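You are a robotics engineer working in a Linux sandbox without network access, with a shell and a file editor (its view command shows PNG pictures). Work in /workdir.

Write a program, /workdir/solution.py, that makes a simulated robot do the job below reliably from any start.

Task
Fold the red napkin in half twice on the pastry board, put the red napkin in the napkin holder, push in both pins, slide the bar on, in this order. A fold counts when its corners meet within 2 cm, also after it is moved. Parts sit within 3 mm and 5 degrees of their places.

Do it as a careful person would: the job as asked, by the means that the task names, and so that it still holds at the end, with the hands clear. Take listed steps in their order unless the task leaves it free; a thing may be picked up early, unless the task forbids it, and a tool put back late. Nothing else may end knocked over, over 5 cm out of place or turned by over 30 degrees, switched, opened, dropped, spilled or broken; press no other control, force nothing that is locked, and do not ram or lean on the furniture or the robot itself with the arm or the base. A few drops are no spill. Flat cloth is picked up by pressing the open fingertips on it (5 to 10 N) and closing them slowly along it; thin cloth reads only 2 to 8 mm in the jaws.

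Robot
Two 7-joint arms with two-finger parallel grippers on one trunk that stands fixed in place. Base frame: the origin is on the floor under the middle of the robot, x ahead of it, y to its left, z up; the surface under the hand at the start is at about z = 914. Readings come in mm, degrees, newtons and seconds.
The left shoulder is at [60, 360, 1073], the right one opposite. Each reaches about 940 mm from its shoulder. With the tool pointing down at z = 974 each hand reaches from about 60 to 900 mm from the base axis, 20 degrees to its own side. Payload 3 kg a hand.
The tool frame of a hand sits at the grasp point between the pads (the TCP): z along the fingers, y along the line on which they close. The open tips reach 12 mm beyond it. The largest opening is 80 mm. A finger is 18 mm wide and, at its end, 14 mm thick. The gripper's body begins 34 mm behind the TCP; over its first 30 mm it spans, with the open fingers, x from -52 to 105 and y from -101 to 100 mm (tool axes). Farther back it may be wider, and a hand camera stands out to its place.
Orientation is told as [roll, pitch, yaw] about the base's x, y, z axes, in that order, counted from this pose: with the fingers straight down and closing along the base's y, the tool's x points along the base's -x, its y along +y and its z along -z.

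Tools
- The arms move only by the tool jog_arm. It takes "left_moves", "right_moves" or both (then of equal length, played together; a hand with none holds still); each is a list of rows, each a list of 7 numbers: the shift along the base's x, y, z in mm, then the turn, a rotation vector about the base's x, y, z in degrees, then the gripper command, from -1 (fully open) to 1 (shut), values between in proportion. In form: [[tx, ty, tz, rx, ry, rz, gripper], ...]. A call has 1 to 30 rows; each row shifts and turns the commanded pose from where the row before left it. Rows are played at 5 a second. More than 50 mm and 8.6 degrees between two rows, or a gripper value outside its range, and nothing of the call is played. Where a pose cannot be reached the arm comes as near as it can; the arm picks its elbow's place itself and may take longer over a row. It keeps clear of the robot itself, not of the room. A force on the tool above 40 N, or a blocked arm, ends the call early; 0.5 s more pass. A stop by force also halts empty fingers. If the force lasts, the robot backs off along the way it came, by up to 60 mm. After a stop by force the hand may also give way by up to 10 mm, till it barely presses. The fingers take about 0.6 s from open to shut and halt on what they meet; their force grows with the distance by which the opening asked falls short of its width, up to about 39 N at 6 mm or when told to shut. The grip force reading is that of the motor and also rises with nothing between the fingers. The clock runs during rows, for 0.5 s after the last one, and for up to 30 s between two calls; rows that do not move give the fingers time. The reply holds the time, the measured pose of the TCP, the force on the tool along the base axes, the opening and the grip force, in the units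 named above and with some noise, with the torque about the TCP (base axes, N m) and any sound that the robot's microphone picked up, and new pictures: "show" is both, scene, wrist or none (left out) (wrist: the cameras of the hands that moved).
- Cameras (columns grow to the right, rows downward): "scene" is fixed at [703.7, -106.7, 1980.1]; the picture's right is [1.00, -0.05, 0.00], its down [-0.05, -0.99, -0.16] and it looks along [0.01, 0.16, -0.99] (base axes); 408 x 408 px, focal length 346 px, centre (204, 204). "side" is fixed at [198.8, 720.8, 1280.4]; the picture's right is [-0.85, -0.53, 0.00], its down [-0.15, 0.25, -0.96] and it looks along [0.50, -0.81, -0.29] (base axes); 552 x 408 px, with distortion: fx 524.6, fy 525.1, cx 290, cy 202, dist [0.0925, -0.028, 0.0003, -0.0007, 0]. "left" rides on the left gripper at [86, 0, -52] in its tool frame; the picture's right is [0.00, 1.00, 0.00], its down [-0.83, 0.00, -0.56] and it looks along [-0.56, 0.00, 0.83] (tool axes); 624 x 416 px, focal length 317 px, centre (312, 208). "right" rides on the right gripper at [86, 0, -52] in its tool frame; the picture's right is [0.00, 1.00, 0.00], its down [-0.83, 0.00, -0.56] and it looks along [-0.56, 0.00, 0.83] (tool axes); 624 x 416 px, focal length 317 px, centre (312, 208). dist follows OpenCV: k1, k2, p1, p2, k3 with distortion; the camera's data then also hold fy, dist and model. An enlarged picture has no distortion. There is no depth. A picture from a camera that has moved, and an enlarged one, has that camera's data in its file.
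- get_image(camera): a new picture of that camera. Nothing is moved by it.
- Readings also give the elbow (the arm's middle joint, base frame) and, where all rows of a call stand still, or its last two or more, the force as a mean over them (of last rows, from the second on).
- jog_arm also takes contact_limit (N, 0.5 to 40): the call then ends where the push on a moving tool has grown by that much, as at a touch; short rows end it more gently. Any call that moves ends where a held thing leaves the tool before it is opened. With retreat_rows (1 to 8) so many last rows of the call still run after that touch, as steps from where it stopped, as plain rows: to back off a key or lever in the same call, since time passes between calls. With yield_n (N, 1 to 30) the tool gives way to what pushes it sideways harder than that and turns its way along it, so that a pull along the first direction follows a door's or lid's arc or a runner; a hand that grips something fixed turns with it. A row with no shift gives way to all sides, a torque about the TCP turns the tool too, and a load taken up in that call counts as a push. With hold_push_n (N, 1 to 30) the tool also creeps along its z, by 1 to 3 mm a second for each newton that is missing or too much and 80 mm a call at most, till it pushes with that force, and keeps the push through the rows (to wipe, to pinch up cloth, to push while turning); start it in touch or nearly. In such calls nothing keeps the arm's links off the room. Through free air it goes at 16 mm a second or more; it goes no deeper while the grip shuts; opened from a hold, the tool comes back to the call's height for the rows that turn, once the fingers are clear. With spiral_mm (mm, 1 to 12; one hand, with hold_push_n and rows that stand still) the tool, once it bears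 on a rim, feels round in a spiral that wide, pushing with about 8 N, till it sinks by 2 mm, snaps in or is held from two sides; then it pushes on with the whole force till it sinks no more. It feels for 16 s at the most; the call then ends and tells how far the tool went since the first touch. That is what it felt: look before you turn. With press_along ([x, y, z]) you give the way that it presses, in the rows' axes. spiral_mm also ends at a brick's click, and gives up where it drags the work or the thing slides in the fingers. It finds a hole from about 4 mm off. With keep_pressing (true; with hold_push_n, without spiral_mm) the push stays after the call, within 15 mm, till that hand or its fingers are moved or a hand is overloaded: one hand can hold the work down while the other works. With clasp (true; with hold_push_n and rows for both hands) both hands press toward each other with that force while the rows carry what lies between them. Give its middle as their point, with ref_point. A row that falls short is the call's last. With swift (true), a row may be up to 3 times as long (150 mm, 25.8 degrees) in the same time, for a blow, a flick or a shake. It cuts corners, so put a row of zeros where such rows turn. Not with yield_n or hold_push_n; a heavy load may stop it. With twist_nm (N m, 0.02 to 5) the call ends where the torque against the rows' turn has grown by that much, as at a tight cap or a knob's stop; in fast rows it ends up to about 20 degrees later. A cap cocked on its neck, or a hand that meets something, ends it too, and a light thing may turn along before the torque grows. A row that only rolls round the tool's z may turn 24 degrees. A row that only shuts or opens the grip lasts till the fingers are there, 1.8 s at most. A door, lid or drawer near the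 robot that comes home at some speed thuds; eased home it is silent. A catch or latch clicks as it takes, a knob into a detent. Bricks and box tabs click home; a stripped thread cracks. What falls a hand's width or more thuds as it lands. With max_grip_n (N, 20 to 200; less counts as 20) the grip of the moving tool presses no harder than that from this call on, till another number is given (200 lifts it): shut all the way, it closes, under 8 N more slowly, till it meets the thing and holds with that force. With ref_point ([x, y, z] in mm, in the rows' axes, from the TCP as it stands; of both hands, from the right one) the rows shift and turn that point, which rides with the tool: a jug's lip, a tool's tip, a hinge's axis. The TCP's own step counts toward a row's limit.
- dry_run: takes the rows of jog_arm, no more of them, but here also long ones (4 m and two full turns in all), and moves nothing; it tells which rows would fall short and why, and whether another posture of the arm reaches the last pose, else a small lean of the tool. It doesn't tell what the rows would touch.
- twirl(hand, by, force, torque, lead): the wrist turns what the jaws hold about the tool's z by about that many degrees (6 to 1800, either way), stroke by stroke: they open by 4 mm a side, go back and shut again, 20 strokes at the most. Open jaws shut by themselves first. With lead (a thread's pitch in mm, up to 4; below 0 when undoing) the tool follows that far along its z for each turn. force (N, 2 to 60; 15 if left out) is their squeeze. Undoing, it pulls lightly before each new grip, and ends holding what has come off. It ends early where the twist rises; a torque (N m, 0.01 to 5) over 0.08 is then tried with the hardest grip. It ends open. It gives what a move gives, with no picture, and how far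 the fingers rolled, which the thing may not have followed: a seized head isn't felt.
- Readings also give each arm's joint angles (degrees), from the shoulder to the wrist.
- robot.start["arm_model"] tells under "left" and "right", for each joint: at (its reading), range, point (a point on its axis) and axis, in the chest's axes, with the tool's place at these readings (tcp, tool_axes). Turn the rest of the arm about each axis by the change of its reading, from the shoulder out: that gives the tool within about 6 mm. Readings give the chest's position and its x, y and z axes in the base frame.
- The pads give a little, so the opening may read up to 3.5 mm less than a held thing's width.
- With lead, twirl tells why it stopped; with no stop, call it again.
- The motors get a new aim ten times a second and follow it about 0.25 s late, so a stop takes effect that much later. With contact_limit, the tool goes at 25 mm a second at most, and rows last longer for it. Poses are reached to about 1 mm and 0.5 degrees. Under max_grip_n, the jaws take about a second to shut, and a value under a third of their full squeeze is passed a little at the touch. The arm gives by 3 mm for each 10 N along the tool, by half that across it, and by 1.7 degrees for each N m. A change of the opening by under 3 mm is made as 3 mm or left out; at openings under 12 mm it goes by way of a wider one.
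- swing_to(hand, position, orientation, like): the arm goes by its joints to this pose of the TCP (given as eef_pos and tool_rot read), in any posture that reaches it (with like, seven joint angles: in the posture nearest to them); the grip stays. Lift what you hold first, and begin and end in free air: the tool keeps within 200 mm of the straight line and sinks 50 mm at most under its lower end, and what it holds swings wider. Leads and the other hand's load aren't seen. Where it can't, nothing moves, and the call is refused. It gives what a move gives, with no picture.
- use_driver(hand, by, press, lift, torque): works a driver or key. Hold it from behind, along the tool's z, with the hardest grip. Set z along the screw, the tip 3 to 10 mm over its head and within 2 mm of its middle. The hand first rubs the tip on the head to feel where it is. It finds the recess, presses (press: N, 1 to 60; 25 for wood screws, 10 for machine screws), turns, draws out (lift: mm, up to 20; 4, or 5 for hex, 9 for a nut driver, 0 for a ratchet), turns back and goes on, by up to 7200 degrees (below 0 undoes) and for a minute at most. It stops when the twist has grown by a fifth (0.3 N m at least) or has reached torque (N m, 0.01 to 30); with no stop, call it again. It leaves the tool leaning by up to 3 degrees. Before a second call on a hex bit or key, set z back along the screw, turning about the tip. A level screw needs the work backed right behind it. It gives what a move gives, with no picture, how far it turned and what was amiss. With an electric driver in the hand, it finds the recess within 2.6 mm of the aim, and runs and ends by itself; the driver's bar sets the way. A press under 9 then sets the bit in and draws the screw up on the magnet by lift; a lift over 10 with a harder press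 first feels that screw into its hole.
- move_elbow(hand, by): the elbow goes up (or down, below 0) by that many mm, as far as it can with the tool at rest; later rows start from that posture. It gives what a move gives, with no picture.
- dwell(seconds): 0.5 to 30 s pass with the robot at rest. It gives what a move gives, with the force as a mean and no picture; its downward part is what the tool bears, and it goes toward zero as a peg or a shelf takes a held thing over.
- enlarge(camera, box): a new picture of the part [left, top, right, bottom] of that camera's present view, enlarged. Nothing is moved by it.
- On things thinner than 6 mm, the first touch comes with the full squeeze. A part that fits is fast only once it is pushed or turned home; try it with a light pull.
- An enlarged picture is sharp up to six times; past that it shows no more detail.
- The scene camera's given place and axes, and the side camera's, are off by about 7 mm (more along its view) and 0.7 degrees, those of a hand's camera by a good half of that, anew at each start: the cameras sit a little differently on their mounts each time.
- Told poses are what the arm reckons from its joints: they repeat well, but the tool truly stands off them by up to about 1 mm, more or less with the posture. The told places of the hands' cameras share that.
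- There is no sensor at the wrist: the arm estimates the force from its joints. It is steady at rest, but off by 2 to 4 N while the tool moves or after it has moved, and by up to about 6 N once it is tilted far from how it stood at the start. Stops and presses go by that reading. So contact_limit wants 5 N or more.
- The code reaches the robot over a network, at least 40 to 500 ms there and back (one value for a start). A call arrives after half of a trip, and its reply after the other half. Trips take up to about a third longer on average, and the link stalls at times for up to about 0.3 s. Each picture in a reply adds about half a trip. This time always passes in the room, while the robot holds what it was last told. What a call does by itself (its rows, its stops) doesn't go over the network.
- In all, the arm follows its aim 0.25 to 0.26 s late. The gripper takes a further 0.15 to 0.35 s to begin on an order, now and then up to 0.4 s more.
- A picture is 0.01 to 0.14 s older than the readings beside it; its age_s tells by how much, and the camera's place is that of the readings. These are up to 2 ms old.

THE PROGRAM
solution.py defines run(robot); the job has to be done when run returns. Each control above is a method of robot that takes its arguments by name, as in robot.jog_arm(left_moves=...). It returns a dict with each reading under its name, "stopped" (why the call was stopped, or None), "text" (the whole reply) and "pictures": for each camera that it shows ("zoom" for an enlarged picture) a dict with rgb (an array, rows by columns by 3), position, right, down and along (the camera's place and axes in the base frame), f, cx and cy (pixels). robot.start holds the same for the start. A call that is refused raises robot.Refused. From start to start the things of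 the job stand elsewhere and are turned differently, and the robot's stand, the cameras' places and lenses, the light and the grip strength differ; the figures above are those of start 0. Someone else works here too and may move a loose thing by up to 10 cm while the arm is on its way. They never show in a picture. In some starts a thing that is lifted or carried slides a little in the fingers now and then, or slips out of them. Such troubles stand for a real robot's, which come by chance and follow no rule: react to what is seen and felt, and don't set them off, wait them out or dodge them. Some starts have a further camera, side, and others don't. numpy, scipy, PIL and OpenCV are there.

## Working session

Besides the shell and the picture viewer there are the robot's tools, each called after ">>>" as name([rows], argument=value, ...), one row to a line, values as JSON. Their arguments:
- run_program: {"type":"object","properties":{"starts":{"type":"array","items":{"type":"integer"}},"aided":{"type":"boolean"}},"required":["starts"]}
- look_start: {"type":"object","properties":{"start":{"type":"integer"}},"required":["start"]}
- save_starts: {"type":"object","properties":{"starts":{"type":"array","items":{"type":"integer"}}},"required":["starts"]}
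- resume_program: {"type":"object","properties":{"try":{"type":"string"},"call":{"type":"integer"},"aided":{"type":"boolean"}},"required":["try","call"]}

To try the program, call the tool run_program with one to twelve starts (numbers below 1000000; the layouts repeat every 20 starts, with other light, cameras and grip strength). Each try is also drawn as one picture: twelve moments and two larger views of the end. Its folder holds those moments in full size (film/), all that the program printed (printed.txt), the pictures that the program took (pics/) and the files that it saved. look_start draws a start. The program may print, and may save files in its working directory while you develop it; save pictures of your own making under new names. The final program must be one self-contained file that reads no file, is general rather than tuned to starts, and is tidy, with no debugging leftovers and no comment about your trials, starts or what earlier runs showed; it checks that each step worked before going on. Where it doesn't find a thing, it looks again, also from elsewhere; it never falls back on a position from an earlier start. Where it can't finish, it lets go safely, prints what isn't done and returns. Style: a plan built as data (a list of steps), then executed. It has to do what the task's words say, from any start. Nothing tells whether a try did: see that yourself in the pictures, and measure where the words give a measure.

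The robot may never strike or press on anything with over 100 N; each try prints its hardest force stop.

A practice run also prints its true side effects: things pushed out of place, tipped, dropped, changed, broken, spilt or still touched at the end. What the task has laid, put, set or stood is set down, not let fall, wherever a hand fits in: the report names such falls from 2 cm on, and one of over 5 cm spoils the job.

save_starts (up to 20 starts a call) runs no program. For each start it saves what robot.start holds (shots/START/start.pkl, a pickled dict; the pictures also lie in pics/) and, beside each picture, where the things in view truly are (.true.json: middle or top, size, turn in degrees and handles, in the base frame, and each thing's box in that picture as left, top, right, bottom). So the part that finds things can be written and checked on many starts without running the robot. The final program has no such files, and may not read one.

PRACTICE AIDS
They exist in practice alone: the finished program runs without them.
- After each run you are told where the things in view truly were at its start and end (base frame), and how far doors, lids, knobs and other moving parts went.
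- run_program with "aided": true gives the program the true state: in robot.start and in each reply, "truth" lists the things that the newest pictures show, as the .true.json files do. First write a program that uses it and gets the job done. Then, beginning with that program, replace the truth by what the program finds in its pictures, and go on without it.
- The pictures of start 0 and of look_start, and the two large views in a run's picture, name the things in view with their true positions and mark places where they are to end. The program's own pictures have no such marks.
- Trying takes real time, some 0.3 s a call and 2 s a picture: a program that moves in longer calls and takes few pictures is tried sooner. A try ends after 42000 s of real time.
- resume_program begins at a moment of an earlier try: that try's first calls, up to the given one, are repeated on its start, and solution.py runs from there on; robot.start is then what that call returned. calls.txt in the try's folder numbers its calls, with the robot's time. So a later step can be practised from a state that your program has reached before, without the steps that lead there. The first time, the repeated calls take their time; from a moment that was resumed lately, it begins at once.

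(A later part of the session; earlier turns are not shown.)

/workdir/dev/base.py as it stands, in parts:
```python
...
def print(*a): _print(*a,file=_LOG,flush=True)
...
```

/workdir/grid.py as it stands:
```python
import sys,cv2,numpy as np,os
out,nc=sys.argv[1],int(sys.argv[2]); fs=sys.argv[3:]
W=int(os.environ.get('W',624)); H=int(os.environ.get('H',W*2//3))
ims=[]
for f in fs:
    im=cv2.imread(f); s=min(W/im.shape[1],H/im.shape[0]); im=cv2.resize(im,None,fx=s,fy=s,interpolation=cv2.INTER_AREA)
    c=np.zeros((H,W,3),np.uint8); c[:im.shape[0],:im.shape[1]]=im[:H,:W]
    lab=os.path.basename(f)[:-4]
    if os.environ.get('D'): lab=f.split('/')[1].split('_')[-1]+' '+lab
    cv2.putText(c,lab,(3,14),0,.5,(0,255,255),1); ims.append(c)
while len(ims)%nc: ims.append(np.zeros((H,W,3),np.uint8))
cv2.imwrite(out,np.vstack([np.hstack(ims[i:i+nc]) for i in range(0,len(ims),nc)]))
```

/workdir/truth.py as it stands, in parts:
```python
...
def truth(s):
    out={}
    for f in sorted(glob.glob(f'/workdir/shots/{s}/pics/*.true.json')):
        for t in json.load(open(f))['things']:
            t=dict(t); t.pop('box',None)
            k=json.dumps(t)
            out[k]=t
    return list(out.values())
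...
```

View /workdir/v/g.png

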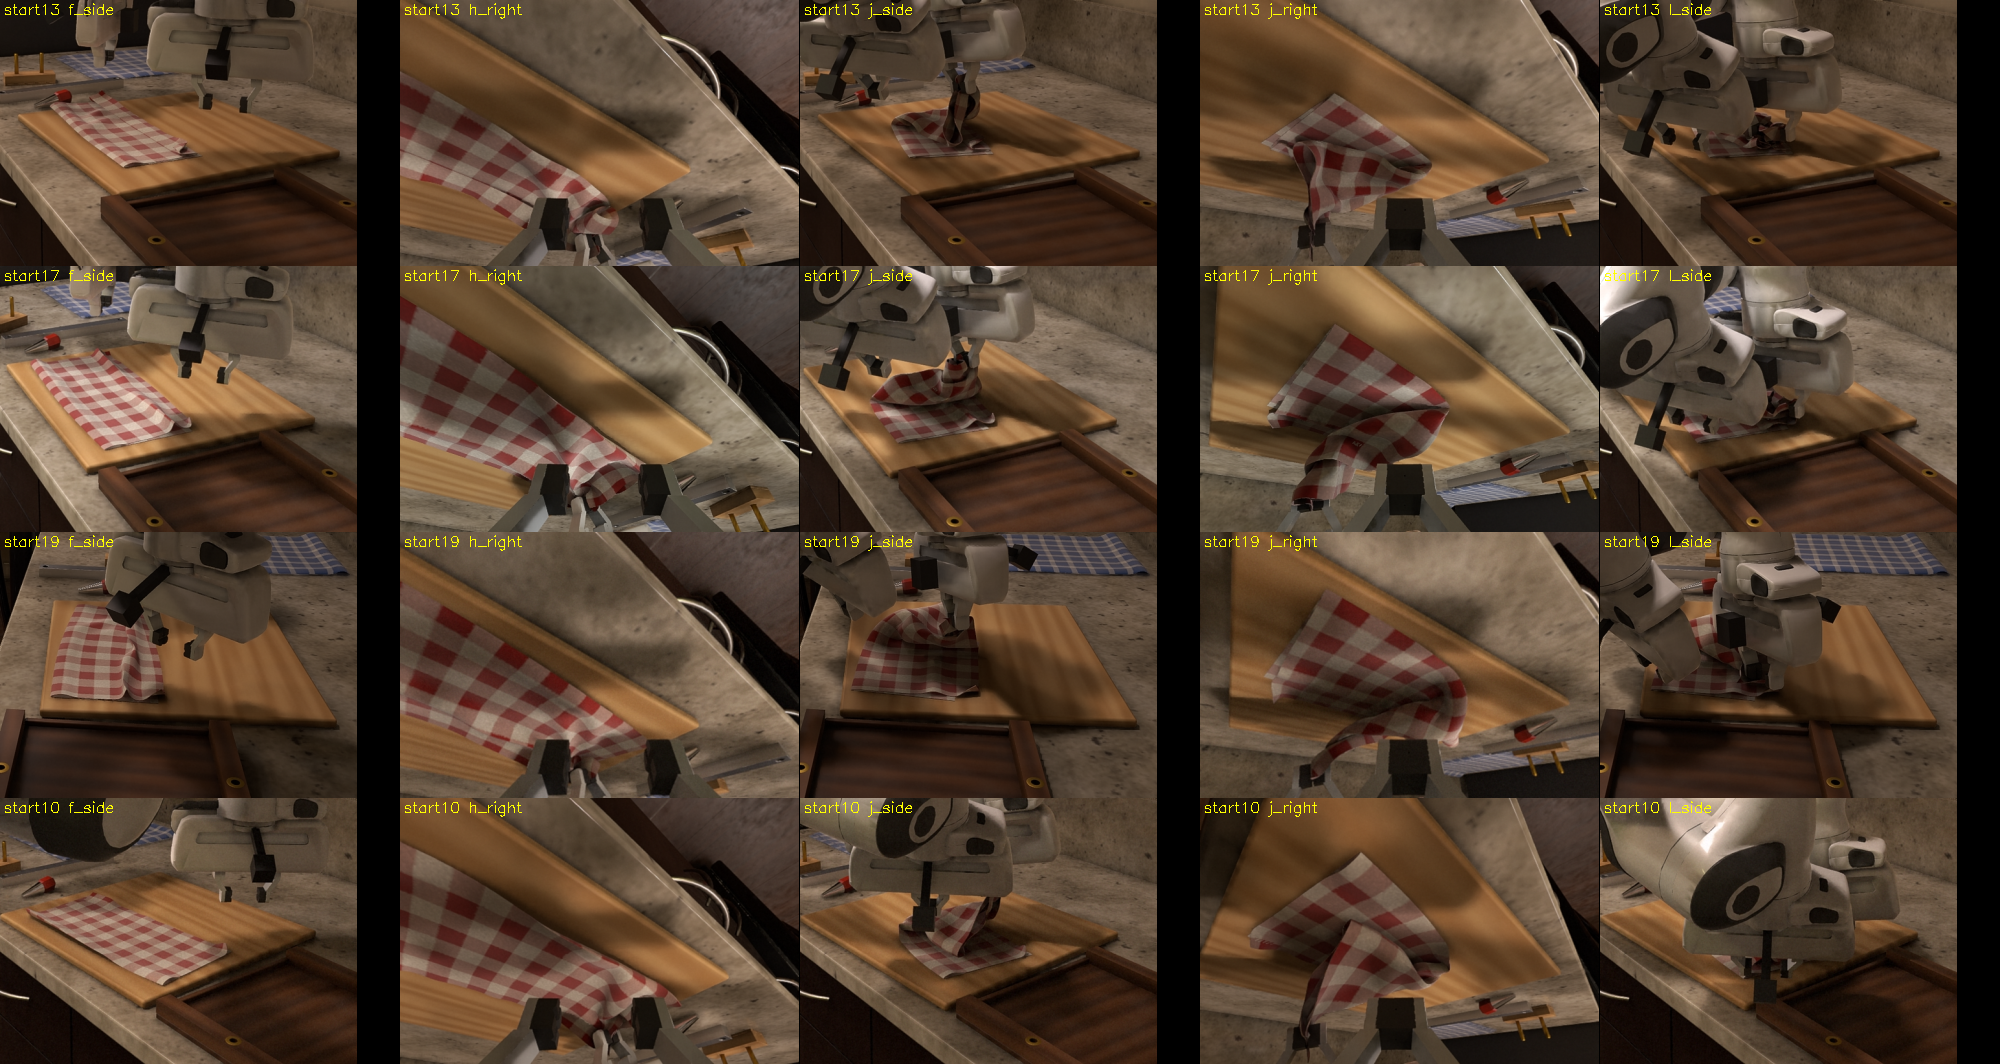

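```bash
cd /workdir; sed -n 7,32p runs/007_start13/log.txt | cut -c1-200 | grep -v pastry; F=""; for s in 13 19 10; do for n in c_side d_left d_right e_side; do F="$F runs/007_start$s/${n}.png"; done; done; D=1 W=480 python3 grid.py v/g.png 4 $F
```

```text
goal [610.20968118 -28.00740131 926.        ]
  NAP a_side [[603.0, 125.0, 927.0], [620.0, -172.0, 927.0], [914.0, -158.0, 927.0], [899.0, 136.0, 927.0]] 934.0 0.99
t=11.5 real=7.6 n=9 | l [673.3, 119.4, 1007.2] [0.2, 0.2, -70.4] F[0.6, 1.0, 0.5] gap 44.2 0.0 | r [689.7, -157.9, 1006.5] [-0.3, 0.1, 70.0] F[0.5, -1.0, -0.4] gap 44.0 0.0 
t=14.0 real=9.0 n=9 | l [613.7, 115.4, 976.9] [1.2, 0.4, -131.9] F[0.9, -0.8, 0.4] gap 44.2 0.1 | r [629.8, -161.0, 977.2] [-1.1, 0.1, 138.3] F[1.4, 0.0, 0.7] gap 44.0 0.0 
t=15.6 real=4.5 n=2 | l [613.3, 115.7, 942.7] [1.1, -0.4, -131.6] F[1.2, -0.5, 1.6] gap 44.2 0.0 | r [629.5, -161.5, 942.6] [-1.0, 0.0, 138.1] F[0.8, 0.3, 0.2] gap 44.0 0.0 
t=17.3 real=13.8 n=5 | l [613.7, 115.6, 938.7] [1.1, -0.2, -131.6] F[-0.9, 1.1, 7.4] gap 44.4 0.3 | r [630.0, -161.5, 938.8] [-1.2, 0.1, 138.1] F[1.4, -0.7, 7.5] gap 43.8 0.1 
t=18.6 real=16.2 n=3 | l [615.1, 110.4, 938.8] [1.1, -0.1, -131.8] F[1.8, 4.5, 6.8] gap 44.4 0.8 | r [629.9, -155.4, 939.1] [-1.1, 0.2, 138.2] F[0.5, -3.3, 4.7] gap 44.0 0.0 
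t=20.7 real=28.3 n=2 | l [614.5, 106.5, 939.3] [1.5, -0.3, -132.2] F[2.1, -3.1, 7.4] gap 1.8 40.2 | r [629.5, -153.0, 939.3] [-1.2, 0.2, 138.0] F[-0.7, 0.8, 6.4] gap 2.0 43.1 
t=21.8 real=22.6 n=2 | l [613.7, 107.3, 950.1] [1.2, -0.5, -132.1] F[0.8, -3.6, -0.6] gap 1.8 39.9 | r [629.1, -152.8, 949.9] [-1.0, 0.0, 138.0] F[-0.8, 4.3, -1.1] gap 1.8 43.1 
t=22.7 real=18.6 n=1 | l [613.6, 107.2, 950.2] [1.3, -0.5, -132.1] F[0.6, -3.9, -0.6] gap 1.8 39.7 | r [628.6, -153.1, 950.2] [-1.0, 0.0, 138.0] F[0.2, 5.0, -1.1] gap 1.8 42.9 
t=25.4 real=54.0 n=10 | l [475.0, 95.1, 994.4] [1.2, -0.6, -132.2] F[0.3, -4.6, 0.6] gap 1.8 39.3 | r [489.4, -165.4, 994.7] [-1.0, 0.0, 137.9] F[0.0, 5.4, -1.4] gap 1.8 42.4 
far goal [743.0274093  -21.04671912 926.        ] 130.36591770857905
  NAP c_side [[474.0, 94.0, 982.0], [489.0, -165.0, 982.0], [748.0, -166.0, 927.0], [728.0, 129.0, 927.0]] 994.0 0.92
t=30.1 real=61.8 n=18 | l [670.3, 106.5, 1008.5] [0.0, -0.4, -57.4] F[0.2, -5.5, 0.3] gap 1.8 39.2 | r [688.0, -151.8, 1008.6] [-0.3, -0.7, 65.2] F[-0.7, 6.1, -0.8] gap 1.8 44.0 
t=32.9 real=32.2 n=7 | l [707.7, 109.3, 950.5] [0.0, -0.1, -41.0] F[-0.1, -4.0, 9.2] gap 1.8 39.2 | r [726.8, -149.9, 945.8] [0.2, 0.2, 49.5] F[-1.3, 4.8, 0.1] gap 1.8 43.1 
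  NAP e_side [[709.0, 108.0, 938.0], [728.0, -149.0, 933.0], [750.0, -166.0, 927.0], [730.0, 127.0, 927.0]] 949.0 0.42
t=35.5 real=32.1 n=1 | l [707.8, 108.3, 951.3] [0.0, -0.1, -41.1] F[0.5, -0.8, 0.3] gap 35.6 0.0 | r [726.7, -149.4, 946.0] [0.2, 0.1, 49.5] F[-0.2, 0.9, -1.0] gap 35.9 0.0 
t=38.2 real=28.2 n=9 | l [731.6, 143.0, 1009.6] [0.1, 0.5, -40.1] F[0.9, -0.3, 1.3] gap 35.6 0.0 | r [758.0, -180.1, 1015.2] [-0.1, 0.4, 49.1] F[-0.2, 1.5, -1.6] gap 35.9 0.1 
  NAP f_side [[731.0, 150.0, 950.0], [727.0, -106.0, 933.0], [756.0, -136.0, 927.0], [758.0, 157.0, 927.0]] 950.0 0.41
RES1 [-27.  -7.  23.] [-29.  30.   6.]
t=41.8 real=10.6 n=13 | l [745.6, 153.7, 1009.9] [-0.2, 0.0, -139.9] F[0.0, -0.6, 0.6] gap 35.6 0.1 | r [580.0, 23.5, 1010.1] [-0.3, -10.2, 40.2] F[0.5, -0.5, -0.4] gap 35.9 0.1 
t=44.7 real=8.0 n=11 | l [731.8, 140.9, 978.3] [2.8, 0.1, 134.6] F[0.4, -0.9, -0.1] gap 45.8 0.2 
t=46.2 real=3.8 n=2 | l [732.4, 141.7, 945.9] [2.4, -0.2, 134.9] F[0.0, -0.5, 0.7] gap 45.8 0.1 
t=48.1 real=15.0 n=6 | l [732.9, 142.2, 939.8] [2.1, 0.0, 134.9] F[-0.8, 0.4, 7.0] gap 45.8 0.0 
t=54.0 real=86.2 n=2 | l [733.1, 141.9, 939.8] [2.2, 0.2, 134.6] F[0.9, -0.8, 6.3] gap 3.7 6.3 
```

View /workdir/v/g.png

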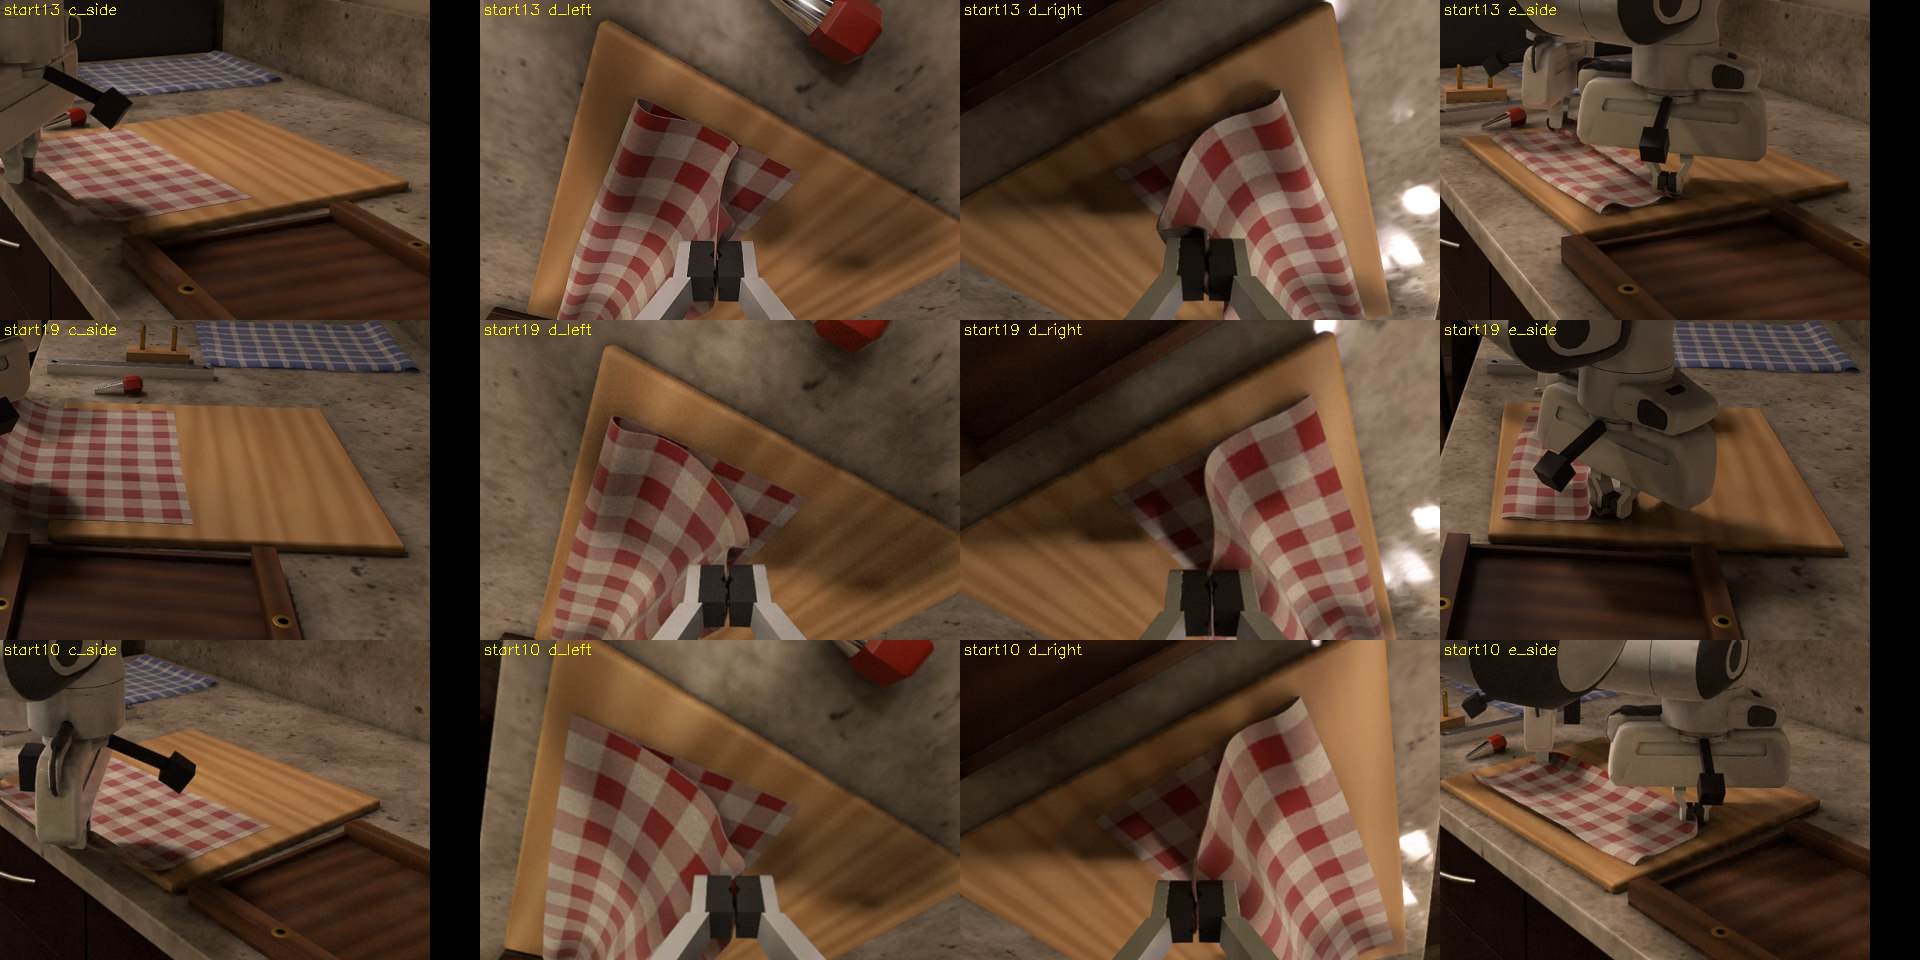

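```bash
cd /workdir && ls -la . dev runs && cat dev/base.py && cat dev/e6.py
```

```text
.:
total 52
drwxr-xr-x  8 agent agent  4096 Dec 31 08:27 .
drwxr-xr-x 22 root  root   4096 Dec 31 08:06 ..
drwxr-xr-x  2 agent agent  4096 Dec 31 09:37 dev
-rw-r--r--  1 agent agent   671 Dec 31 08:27 grid.py
drwxr-xr-x  2 agent agent  4096 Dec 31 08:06 pics
drwxr-xr-x 25 agent agent  4096 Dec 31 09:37 runs
drwxr-xr-x 22 agent agent  4096 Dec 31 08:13 shots
-rw-r--r--  1 agent agent 10854 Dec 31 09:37 solution.py
drwxr-xr-x  3 agent agent  4096 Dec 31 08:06 start0
-rw-r--r--  1 agent agent  1095 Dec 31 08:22 truth.py
drwxr-xr-x  2 agent agent  4096 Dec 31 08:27 v

dev:
total 44
drwxr-xr-x 2 agent agent 4096 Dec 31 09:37 .
drwxr-xr-x 8 agent agent 4096 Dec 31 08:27 ..
-rw-r--r-- 1 agent agent 5790 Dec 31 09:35 base.py
-rw-r--r-- 1 agent agent 1623 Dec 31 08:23 e1.py
-rw-r--r-- 1 agent agent 2049 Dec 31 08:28 e2.py
-rw-r--r-- 1 agent agent 2172 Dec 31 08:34 e3.py
-rw-r--r-- 1 agent agent 2127 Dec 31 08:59 e4.py
-rw-r--r-- 1 agent agent 3580 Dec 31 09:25 e5.py
-rw-r--r-- 1 agent agent 5064 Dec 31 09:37 e6.py

runs:
total 100
drwxr-xr-x 25 agent agent 4096 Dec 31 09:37 .
drwxr-xr-x  8 agent agent 4096 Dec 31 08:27 ..
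drwxr-xr-x  4 agent agent 4096 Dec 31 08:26 002_start0
drwxr-xr-x  4 agent agent 4096 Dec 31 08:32 003_start10
drwxr-xr-x  4 agent agent 4096 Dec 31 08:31 003_start13
drwxr-xr-x  4 agent agent 4096 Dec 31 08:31 003_start3
drwxr-xr-x  4 agent agent 4096 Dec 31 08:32 003_start5
drwxr-xr-x  4 agent agent 4096 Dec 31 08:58 004_start10
drwxr-xr-x  4 agent agent 4096 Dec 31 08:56 004_start13
drwxr-xr-x  4 agent agent 4096 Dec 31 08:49 004_start15
drwxr-xr-x  4 agent agent 4096 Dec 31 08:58 004_start17
drwxr-xr-x  4 agent agent 4096 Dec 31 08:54 004_start3
drwxr-xr-x  4 agent agent 4096 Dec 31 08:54 004_start5
drwxr-xr-x  4 agent agent 4096 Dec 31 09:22 005_start17
drwxr-xr-x  4 agent agent 4096 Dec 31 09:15 005_start3
drwxr-xr-x  4 agent agent 4096 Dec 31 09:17 005_start4
drwxr-xr-x  4 agent agent 4096 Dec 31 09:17 005_start9
drwxr-xr-x  4 agent agent 4096 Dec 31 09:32 006_start0
drwxr-xr-x  4 agent agent 4096 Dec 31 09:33 006_start1
drwxr-xr-x  4 agent agent 4096 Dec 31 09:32 006_start17
drwxr-xr-x  4 agent agent 4096 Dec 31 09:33 006_start4
drwxr-xr-x  4 agent agent 4096 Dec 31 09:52 007_start10
drwxr-xr-x  4 agent agent 4096 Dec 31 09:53 007_start13
drwxr-xr-x  4 agent agent 4096 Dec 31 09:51 007_start17
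drwxr-xr-x  4 agent agent 4096 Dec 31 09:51 007_start19
import math, time, pickle
import numpy as np, cv2
from scipy.spatial.transform import Rotation as Rot
HANDS=("left","right")
_LOG=open("log.txt","w")
_print=print
def print(*a): _print(*a,file=_LOG,flush=True)
DOWN=np.diag([-1.0,1.0,-1.0])
def V(*a): return np.array(a,float)
def rotv(v): return Rot.from_rotvec(np.asarray(v,float),degrees=True).as_matrix()
def tool(yaw=0.0,lean=0.0,toward=0.0):
    a=math.radians(toward)
    return rotv(lean*V(math.sin(a),-math.cos(a),0))@rotv([0,0,yaw])@DOWN
def grip(mm): return float(np.clip(1-mm/40.0,-1,1))
class Arms:
    def __init__(s,robot):
        s.r=robot; s.last=robot.start
        s.gap={h:(s.last[h+"_finger_gap"] if s.last[h+"_gripper_force"]<8 else 0.0) for h in HANDS}
    def pos(s,h): return V(*s.last[h+"_eef_pos"])
    def rot(s,h): return Rot.from_euler("xyz",s.last[h+"_tool_rot"],degrees=True).as_matrix()@DOWN
    def force(s,h): return V(*s.last[h+"_contact_force"])
    def jog(s,rows,**kw):
        t=time.time()
        s.last=s.r.jog_arm(**{h+"_moves":[[float(x) for x in r] for r in v] for h,v in rows.items()},**kw)
        L=s.last
        print(f"t={L['t']:.1f} real={time.time()-t:.1f} n={len(list(rows.values())[0])}",*[f"| {h[0]} {L[h+'_eef_pos']} {L[h+'_tool_rot']} F{L[h+'_contact_force']} gap {L[h+'_finger_gap']} {L[h+'_gripper_force']}" for h in rows],L['stopped'] or '')
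        return L
    def path(s,paths,**kw):
        rows={}
        for h,pts in paths.items():
            p,R=s.pos(h),s.rot(h); rows[h]=[]
            for q,Q in pts:
                rows[h].append([*(q-p),*Rot.from_matrix(Q@R.T).as_rotvec(degrees=True),grip(s.gap[h])]); p,R=q,Q
        n=len(rows[h])
        for i in range(0,n,30):
            L=s.jog({h:r[i:i+30] for h,r in rows.items()},**kw)
            if L['stopped']: break
        return L
    def go(s,goals,step=40.0,turn=8.0,**kw):
        n=1; d={}
        for h,(q,Q) in goals.items():
            p,R=s.pos(h),s.rot(h)
            Q=R if Q is None else Q
            w=Rot.from_matrix(Q@R.T).as_rotvec(degrees=True)
            d[h]=(p,R,np.asarray(q,float)-p,w)
            n=max(n,math.ceil(np.linalg.norm(d[h][2])/step),math.ceil(np.linalg.norm(w)/turn))
        return s.path({h:[(p+v*k/n,rotv(w*k/n)@R) for k in range(1,n+1)] for h,(p,R,v,w) in d.items()},**kw)
    def jaws(s,gaps,n=1,**kw):
        rows={h:[[0]*6+[grip(s.gap[h]+(g-s.gap[h])*k/n)] for k in range(1,n+1)] for h,g in gaps.items()}
        s.gap.update(gaps)
        return s.jog(rows,**kw)
    def pic(s,cam,name=None,box=None):
        L=s.r.get_image(camera=cam) if box is None else s.r.enlarge(camera=cam,box=box)
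        p=L['pictures'][cam if box is None else 'zoom']
        if name:
            cv2.imwrite(name+'.png',p['rgb'][:,:,::-1]); pickle.dump(dict(p,truth=L.get('truth')),open(name+'.pkl','wb'))
        s.seen=L
        return p
    def true(s,name,L=None):
        return [t for t in (L or s.seen)['truth'] if t['name']==name]
LAY=[703.7,493.3,529.3,338.8,589.2,563.5,611.8,717.5,719.4,693.0,685.6,684.7,706.6,620.5,635.9,634.1,664.5,664.7,700.5,595.9]
def which(robot):
    return int(np.argmin(np.abs(np.array(LAY)-robot.start['pictures']['scene']['position'][0])))
def unit(v): return np.asarray(v,float)/np.linalg.norm(v)
def proj(p,X):
    d=np.asarray(X,float)-p['position']
    z=d@p['along']
    return np.stack([p['cx']+p['f']*(d@p['right'])/z,p['cy']+p['f']*(d@p['down'])/z],-1)
def boxof(p,lo,hi):
    uv=proj(p,[[x,y,z] for x in(lo[0],hi[0]) for y in(lo[1],hi[1]) for z in(lo[2],hi[2])])
    h,w=p['rgb'].shape[:2]
    a=np.clip(uv.min(0),0,[w,h]); b=np.clip(uv.max(0),0,[w,h])
    return [int(a[0]),int(a[1]),int(b[0]),int(b[1])]
def shot(A,cam,name,lo=(560,-190,915),hi=(920,200,1000)):
    A.pic(cam,name,boxof(A.cams[cam],lo,hi))
    for t in A.true('red napkin'): print('  NAP',name,t['own_corners'],t['top_z'],t['lies_open'])
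def named(C):
    C=np.array(C,float); d=C-C.mean(0)
    return {k:C[np.argmax(d[:,0]*a+d[:,1]*b)] for k,(a,b) in dict(nl=(-1,1),nr=(-1,-1),fl=(1,1),fr=(1,-1)).items()}
Z=V(0,0,1)
SH={'left':V(60,360,1073),'right':V(60,-360,1073)}
SG={'left':1,'right':-1}
def stretch(h,p,R):
    z=R[:,2]; d=p-207*z-SH[h]; a=d@z
    return math.hypot(a,np.linalg.norm(d-a*z)-88)
def reachable(h,p,yaw,toward=None,least=0,limit=700):
    if toward is None: d=p-SH[h]; toward=math.degrees(math.atan2(d[1],d[0]))
    for lean in range(least,50):
        R=tool(yaw,lean,toward)
        if stretch(h,p,R)<limit: break
    return R
def slerp(R0,R1,s): return rotv(s*Rot.from_matrix(R1@R0.T).as_rotvec(degrees=True))@R0
def ang(v): return math.degrees(math.atan2(v[1],v[0]))
def dirv(a): return V(math.cos(math.radians(a)),math.sin(math.radians(a)),0)
def at(p,z): return V(p[0],p[1],z)
def tilt(R,lean,toward): return tool(0,lean,toward)@DOWN@R
def nap(A,cam='scene',name=None):
    if cam in('scene','side') and name: shot(A,cam,name,hi=(960,200,960))
    else: A.pic(cam,name)
    return np.array(A.true('red napkin')[0]['own_corners'])
HAND=np.array([(0,y,-54,22) for y in range(-80,81,20)]+[(0,y,-76,32) for y in range(-70,71,20)]+[(0,y,z,13) for y in(-28,28) for z in(0,-20)]
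   +[(88,0,-54,24),(55,0,-85,14),(42,42,-125,32),(42,-42,-125,32)]+[(0,0,z,48) for z in(-130,-165,-200,-235,-255)],float)
def body(h,p,R):
    z=R[:,2]; F=p-207*z; d=F-SH[h]; W=F-88*unit(d-(d@z)*z)
    e=W-SH[h]; n=min(np.linalg.norm(e),719); e=unit(e); a=(326.6**2-392.8**2+n*n)/(2*n)
    E=SH[h]+a*e+math.sqrt(max(326.6**2-a*a,0))*unit(Z-e[2]*e)
    return np.vstack([np.c_[p+HAND[:,:3]@R.T,HAND[:,3]],[[*(W+(E-W)*s),64] for s in np.linspace(0,1,9)]])
def clear(P):
    a,b=[body(h,*P[h]) for h in HANDS]
    D=np.linalg.norm(a[:,None,:3]-b[None,:,:3],axis=2)-a[:,None,3]-b[None,:,3]
    i,j=np.unravel_index(D.argmin(),D.shape)
    return round(D.min()),int(i),int(j)
PRESS=dict(hold_push_n=7,press_along=[0,0,-1])
def centre(A,robot):
    C=named(A.true('red napkin',robot.start)[0]['own_corners'])
    B=A.true('pastry board',robot.start)[0]; bc=V(*B['top']); bx=dirv(B['yaw']+90); by=dirv(B['yaw']+180)
    mid=(C['nl']+C['nr'])/2; u=unit(at(C['fl']+C['fr']-2*mid,0)); w=np.cross(Z,u)
    goal=bc+bx*max((mid-bc)@bx,-153)
    P={h:at(mid+u*190+w*SG[h]*118,927) for h in HANDS}; Q={h:at(goal+bx*190+by*SG[h]*118,927) for h in HANDS}
    R={h:reachable(h,Q[h]+13*Z,0,0) for h in HANDS}
    for h in HANDS: A.gap[h]=14
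    A.go({h:(P[h]+Z*70,R[h]) for h in HANDS})
    A.go({h:(P[h]+Z*17,R[h]) for h in HANDS},step=25)
    kw=dict(hold_push_n=4,press_along=[0,0,-1])
    A.jaws({h:14 for h in HANDS},n=5,**kw)
    A.go({h:(A.pos(h)+Q[h]-P[h],None) for h in HANDS},step=8,**kw)
    A.go({h:(A.pos(h)+Z*60,None) for h in HANDS},step=30)
    print('goal',goal); nap(A,'side','a_side'); print(A.true('pastry board'))
    return bc,bx,by
def fold1(A,bc,bx,by):
    C=named(A.true('red napkin')[0]['own_corners'])
    P={};R0={}; a0=ang(bx)
    for h in HANDS:
        sg=SG[h]; P[h]=at(C['n'+h[0]]+bx*10-by*sg*10,927); R0[h]=tool(a0-135*sg,1.2,-45*sg); A.gap[h]=44
    A.go({h:(P[h]+Z*80+bx*60,tool(-70*SG[h])) for h in HANDS})
    A.go({h:(P[h]+Z*50,R0[h]) for h in HANDS})
    A.pic('left','b_left')
    A.go({h:(P[h]+Z*16,R0[h]) for h in HANDS},step=25)
    A.jaws({h:44 for h in HANDS},n=5,**PRESS)
    A.go({h:(A.pos(h)-by*SG[h]*7,None) for h in HANDS},step=3,**PRESS)
    for h in HANDS: A.gap[h]=0
    A.jaws({h:0 for h in HANDS},n=2)
    A.go({h:(A.pos(h)+Z*15,None) for h in HANDS},step=10)
    A.jaws({h:0 for h in HANDS},n=1,max_grip_n=200)
    half=np.linalg.norm(A.pos('left')-A.pos('right'))/2
    far=bc+bx*(-175+155)
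    if far[0]<735: far=far+bx*(735-far[0])
    A.go({h:(at(far-bx*262+by*SG[h]*half,995),None) for h in HANDS},step=15)
    print('far goal',far,half)
    C=named(nap(A,'side','c_side'))
    N=22; paths={}
    fm=(C['fl']+C['fr'])/2; w=unit(C['fl']-C['fr']); u=np.cross(w,Z)
    for h in HANDS:
        p=A.pos(h); q=at(fm-u*14+w*SG[h]*half,950); R1=reachable(h,q,ang(u)-45*SG[h])
        paths[h]=[(p+(q-p)*k/N+Z*90*math.sin(math.pi*k/N),slerp(A.rot(h),R1,k/N)) for k in range(1,N+1)]
    A.path({h:paths[h][:18] for h in HANDS})
    A.pic('left','d_left'); O=nap(A,'right','d_right')
    fl,fr=O[3],O[2]; fm=(fl+fr)/2; w=unit(fl-fr); u=np.cross(w,Z); G={}
    for h in HANDS:
        q=at(fm-u*22+w*SG[h]*half,946); G[h]=(q,reachable(h,q,ang(u)-45*SG[h],ang(u)-45*SG[h]))
    A.go(G,step=12)
    nap(A,'side','e_side')
    A.jaws({h:36 for h in HANDS})
    A.path({h:[(G[h][0]+unit(u+w*SG[h])*d+Z*z,G[h][1]) for d,z in[(8,0),(16,0),(24,0),(32,0),(40,0),(48,0),(52,15),(52,40),(40,70)]] for h in HANDS})
    O=nap(A,'side','f_side')
    print('RES1',O[0]-O[3],O[1]-O[2])
    return O
def pinch(A,h,p,R,op,F):
    A.gap[h]=op
    A.go({h:(p+Z*50,R)})
    A.pic(h,'g_'+h)
    A.go({h:(p+Z*18,R)},step=25)
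    A.jaws({h:op},n=6,hold_push_n=F,press_along=[0,0,-1])
    A.gap[h]=0
    A.jaws({h:0},n=2)
def fold2(A,O,op,F,ins):
    fl=(O[0]+O[3])/2; fr=(O[1]+O[2])/2; w=unit(at(O[3]-O[2],0)); u=np.cross(w,Z); a0=ang(u)
    nl=fl-u*144; nr=fr-u*144
    A.go({'left':(at(fl,1010),tool(-140)),'right':(at(nl-w*130-u*20,1010),tool(40,10,40))})
    p=at(fl-u*ins-w*ins,928)
    pinch(A,'left',p,tilt(reachable('left',p+12*Z,a0-225,a0-45),2.5,a0-135),op,F)
    A.go({'left':(at(p-w*8,962),tool(a0-180,18,a0-75))},step=10)
    A.jaws({'left':0})
    O1=nap(A,'right','h_right'); print('RES2',A.last['left_finger_gap'],(O1[0]-A.pos('left')).round(),(O1[3]-A.pos('left')).round())
    p=at(nl+u*12-w*12,928)
    pinch(A,'right',p,tilt(tool(a0+38,22,a0+38),2.5,a0-52),46,7)
    A.go({'right':(at(p-w*8,962),None)},step=10)
    A.pic('right','i_right')
    half=np.linalg.norm(A.pos('left')-A.pos('right'))/2
    def ends(O):
        fr=(O[1]+O[2])/2; m=fr-u*72+w*22
        q=at(m+u*half,950)
        return {'left':(q,reachable('left',q,a0-150,-55,limit=706)),'right':(at(m-u*half,957),tool(a0+40,22,a0+40))}
    G=ends(O); N=22; paths={}
    for h in HANDS:
        p=A.pos(h); q,R1=G[h]
        paths[h]=[(p+(q-p)*k/N+Z*105*math.sin(math.pi*k/N),slerp(A.rot(h),R1,k/N)) for k in range(1,N+1)]
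    print('clear',[clear({h:paths[h][k] for h in HANDS})[0] for k in range(N)],[round(stretch('left',*x)) for x in paths['left']])
    A.path({h:paths[h][:18] for h in HANDS})
    A.pic('left','j_left');A.pic('right','j_right'); O=nap(A,'side','j_side')
    G=ends(O); A.go(G,step=12); nap(A,'side','k_side')
    A.jaws({h:36 for h in HANDS})
    A.path({h:[(G[h][0]-w*d+Z*z,G[h][1]) for d,z in[(8,0),(16,0),(24,0),(32,0),(36,15),(30,40),(10,70)]] for h in HANDS})
    A.pic('right','l_right'); O=nap(A,'side','l_side')
    print('RES3',(O-O.mean(0)).round().tolist())
def run(robot):
    A=Arms(robot); A.cams=robot.start['pictures']; s=which(robot); print('start',s,time.time())
    fr=centre(A,robot)
    O=fold1(A,*fr)
    fold2(A,O,*{13:(46,7,12),17:(56,7,16),19:(46,10,12),10:(56,10,16)}[s])
    print(time.time())
```

```bash
cd /workdir && cat dev/e5.py && cat truth.py grid.py && python3 -c "
from truth import truth
import json
for t in truth(0): print(json.dumps(t))
"
```

```text
PRESS=dict(hold_push_n=7,press_along=[0,0,-1])
def centre(A,robot):
    C=named(A.true('red napkin',robot.start)[0]['own_corners'])
    B=A.true('pastry board',robot.start)[0]; bc=V(*B['top']); bx=dirv(B['yaw']+90); by=dirv(B['yaw']+180)
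    mid=(C['nl']+C['nr'])/2; u=unit(at(C['fl']+C['fr']-2*mid,0)); w=np.cross(Z,u)
    goal=bc+bx*max((mid-bc)@bx,-153)
    P={h:at(mid+u*190+w*SG[h]*118,927) for h in HANDS}; Q={h:at(goal+bx*190+by*SG[h]*118,927) for h in HANDS}
    R={h:reachable(h,Q[h]+13*Z,0,0) for h in HANDS}
    for h in HANDS: A.gap[h]=14
    A.go({h:(P[h]+Z*70,R[h]) for h in HANDS})
    A.go({h:(P[h]+Z*17,R[h]) for h in HANDS},step=25)
    kw=dict(hold_push_n=4,press_along=[0,0,-1])
    A.jaws({h:14 for h in HANDS},n=5,**kw)
    A.go({h:(A.pos(h)+Q[h]-P[h],None) for h in HANDS},step=8,**kw)
    A.go({h:(A.pos(h)+Z*60,None) for h in HANDS},step=30)
    print('goal',goal); nap(A,'side','a_side'); print(A.true('pastry board'))
    return bc,bx,by
def fold1(A,bc,bx,by):
    C=named(A.true('red napkin')[0]['own_corners'])
    P={};R0={}; a0=ang(bx)
    for h in HANDS:
        sg=SG[h]; P[h]=at(C['n'+h[0]]+bx*10-by*sg*10,927); R0[h]=tool(a0-135*sg,1.2,-45*sg); A.gap[h]=44
    A.go({h:(P[h]+Z*80+bx*60,tool(-70*SG[h])) for h in HANDS})
    A.go({h:(P[h]+Z*50,R0[h]) for h in HANDS})
    A.pic('left','b_left')
    A.go({h:(P[h]+Z*16,R0[h]) for h in HANDS},step=25)
    A.jaws({h:44 for h in HANDS},n=5,**PRESS)
    A.go({h:(A.pos(h)-by*SG[h]*7,None) for h in HANDS},step=3,**PRESS)
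    for h in HANDS: A.gap[h]=0
    A.jaws({h:0 for h in HANDS},n=2)
    A.go({h:(A.pos(h)+Z*15,None) for h in HANDS},step=10)
    A.jaws({h:0 for h in HANDS},n=1,max_grip_n=200)
    half=np.linalg.norm(A.pos('left')-A.pos('right'))/2
    far=bc+bx*(-175+170)
    if far[0]<750: far=far+bx*(750-far[0])
    A.go({h:(at(far-bx*262+by*SG[h]*half,995),None) for h in HANDS},step=15)
    print('far goal',far,half)
    C=named(nap(A,'side','c_side'))
    N=22; paths={}
    fm=(C['fl']+C['fr'])/2; w=unit(C['fl']-C['fr']); u=np.cross(w,Z)
    for h in HANDS:
        p=A.pos(h); q=at(fm-u*14+w*SG[h]*half,950); R1=reachable(h,q,ang(u)-45*SG[h])
        paths[h]=[(p+(q-p)*k/N+Z*90*math.sin(math.pi*k/N),slerp(A.rot(h),R1,k/N)) for k in range(1,N+1)]
    A.path({h:paths[h][:18] for h in HANDS})
    A.pic('left','d_left'); nap(A,'side','d_side')
    A.path({h:paths[h][18:] for h in HANDS})
    A.pic('left','e_left'); nap(A,'side','e_side')
    A.jaws({h:40 for h in HANDS})
    A.go({h:(A.pos(h)+Z*60+u*8+w*SG[h]*8,None) for h in HANDS},step=20)
    A.pic('left','f_left')
    O=nap(A,'side','f_side')
    print('RES1',O[0]-O[3],O[1]-O[2])
    return O
def fold2(A,O):
    fl=(O[0]+O[3])/2; fr=(O[1]+O[2])/2; w=unit(at(fl-fr,0)); u=np.cross(w,Z); a0=ang(u)
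    nl=fl-u*146; nr=fr-u*146
    P={'left':at(fl-u*12-w*12,928),'right':at(nl+u*10-w*10,928)}
    R0={'left':tilt(tool(a0-45,20,a0-45),1.2,a0-135),'right':tilt(tool(a0+45,22,a0+45),1.2,a0-45)}
    for h in HANDS: A.gap[h]=46
    A.go({h:(P[h]+Z*60,R0[h]) for h in HANDS})
    print(A.last['text'])
    A.pic('side','g_side')
    A.go({h:(P[h]+Z*18,R0[h]) for h in HANDS},step=25)
    A.jaws({h:46 for h in HANDS},n=6,**PRESS)
    for h in HANDS: A.gap[h]=0
    A.jaws({h:0 for h in HANDS},n=2)
    A.go({h:(A.pos(h)+Z*40-w*15,None) for h in HANDS},step=10)
    A.pic('left','h_left');A.pic('right','h_right'); nap(A,'side','h_side')
def run(robot):
    A=Arms(robot); A.cams=robot.start['pictures']; s=which(robot); print('start',s,time.time())
    fr=centre(A,robot)
    O=fold1(A,*fr)
    fold2(A,O)
    print(time.time())
import json,glob
def truth(s):
    out={}
    for f in sorted(glob.glob(f'/workdir/shots/{s}/pics/*.true.json')):
        for t in json.load(open(f))['things']:
            t=dict(t); t.pop('box',None)
            k=json.dumps(t)
            out[k]=t
    return list(out.values())
if __name__=='__main__':
    I=lambda v:','.join(str(int(x)) for x in v)
    for s in range(20):
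        o=[]
        for t in sorted(truth(s),key=lambda t:t['name']):
            n=t['name'].split()[-1]
            if 'corners' in t: o.append(f"\n     {t['name']} {' '.join(I(c) for c in t['corners'])} {t['top_z']}")
            elif 'top' in t: o.append(f"{n} {I(t['top'])}/{I(t['size'])}/{t['yaw']:.0f}")
            elif 'size' in t:
                if n=='holder': o.append(I(t['size']))
                elif n=='pin': o.append(f"{n} {I(t['centre'])}/{I(t['size'])}")
                elif n in('stopper','block'): o.append(f"{n} {I(t['centre'][:2])}")
                else: o.append(f"{n} {I(t['centre'])}/{I(t['size'])}/{t['yaw']:.0f}")
            elif s==1: o.append(str(t))
        print(s,'; '.join(o))
import sys,cv2,numpy as np,os
out,nc=sys.argv[1],int(sys.argv[2]); fs=sys.argv[3:]
W=int(os.environ.get('W',624)); H=int(os.environ.get('H',W*2//3))
ims=[]
for f in fs:
    im=cv2.imread(f); s=min(W/im.shape[1],H/im.shape[0]); im=cv2.resize(im,None,fx=s,fy=s,interpolation=cv2.INTER_AREA)
    c=np.zeros((H,W,3),np.uint8); c[:im.shape[0],:im.shape[1]]=im[:H,:W]
    lab=os.path.basename(f)[:-4]
    if os.environ.get('D'): lab=f.split('/')[1].split('_')[-1]+' '+lab
    cv2.putText(c,lab,(3,14),0,.5,(0,255,255),1); ims.append(c)
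while len(ims)%nc: ims.append(np.zeros((H,W,3),np.uint8))
cv2.imwrite(out,np.vstack([np.hstack(ims[i:i+nc]) for i in range(0,len(ims),nc)]))
{"name": "red napkin", "centre": [755.0, 17.0, 927.0], "corners": [[612.0, -124.0, 915.0], [905.0, -128.0, 927.0], [900.0, 166.0, 927.0], [606.0, 157.0, 915.0]], "top_z": 943.0, "own_corners": [[606.0, 157.0, 915.0], [612.0, -124.0, 915.0], [905.0, -128.0, 927.0], [900.0, 166.0, 927.0]], "lies_open": 0.97}
{"name": "pastry board", "top": [809.0, 14.0, 926.0], "size": [350.0, 350.0], "yaw": -89.0}
{"name": "napkin holder", "top": [690.0, -300.0, 922.0], "size": [210.0, 210.0], "yaw": 0.0}
{"name": "weight bar", "centre": [666.0, 314.0, 923.0], "size": [254.0, 22.0, 18.0], "yaw": -3.0, "tilt": 0, "foot_top_z": [914.0, 932.0]}
{"name": "brass pin", "centre": [647.0, 370.0, 946.0], "size": [8.0, 8.0, 56.0], "yaw": -92.0, "tilt": 0, "foot_top_z": [918.0, 974.0]}
{"name": "brass pin", "centre": [697.0, 368.0, 946.0], "size": [8.0, 8.0, 56.0], "yaw": -92.0, "tilt": 0, "foot_top_z": [918.0, 974.0]}
{"name": "bottle stopper", "centre": [661.0, 253.0, 924.0], "size": [23.0, 27.0, 71.0], "yaw": -174.0, "tilt": 81, "foot_top_z": [906.0, 941.0]}
{"name": "pin block", "centre": [672.0, 369.0, 924.0], "size": [100.0, 36.0, 20.0], "yaw": -2.0, "tilt": 0, "foot_top_z": [914.0, 934.0]}
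{"name": "napkin holder", "centre": [690.0, -300.0, 927.0], "size": [254.0, 226.0, 26.0], "yaw": 0.0, "tilt": 0, "foot_top_z": [914.0, 940.0]}
```

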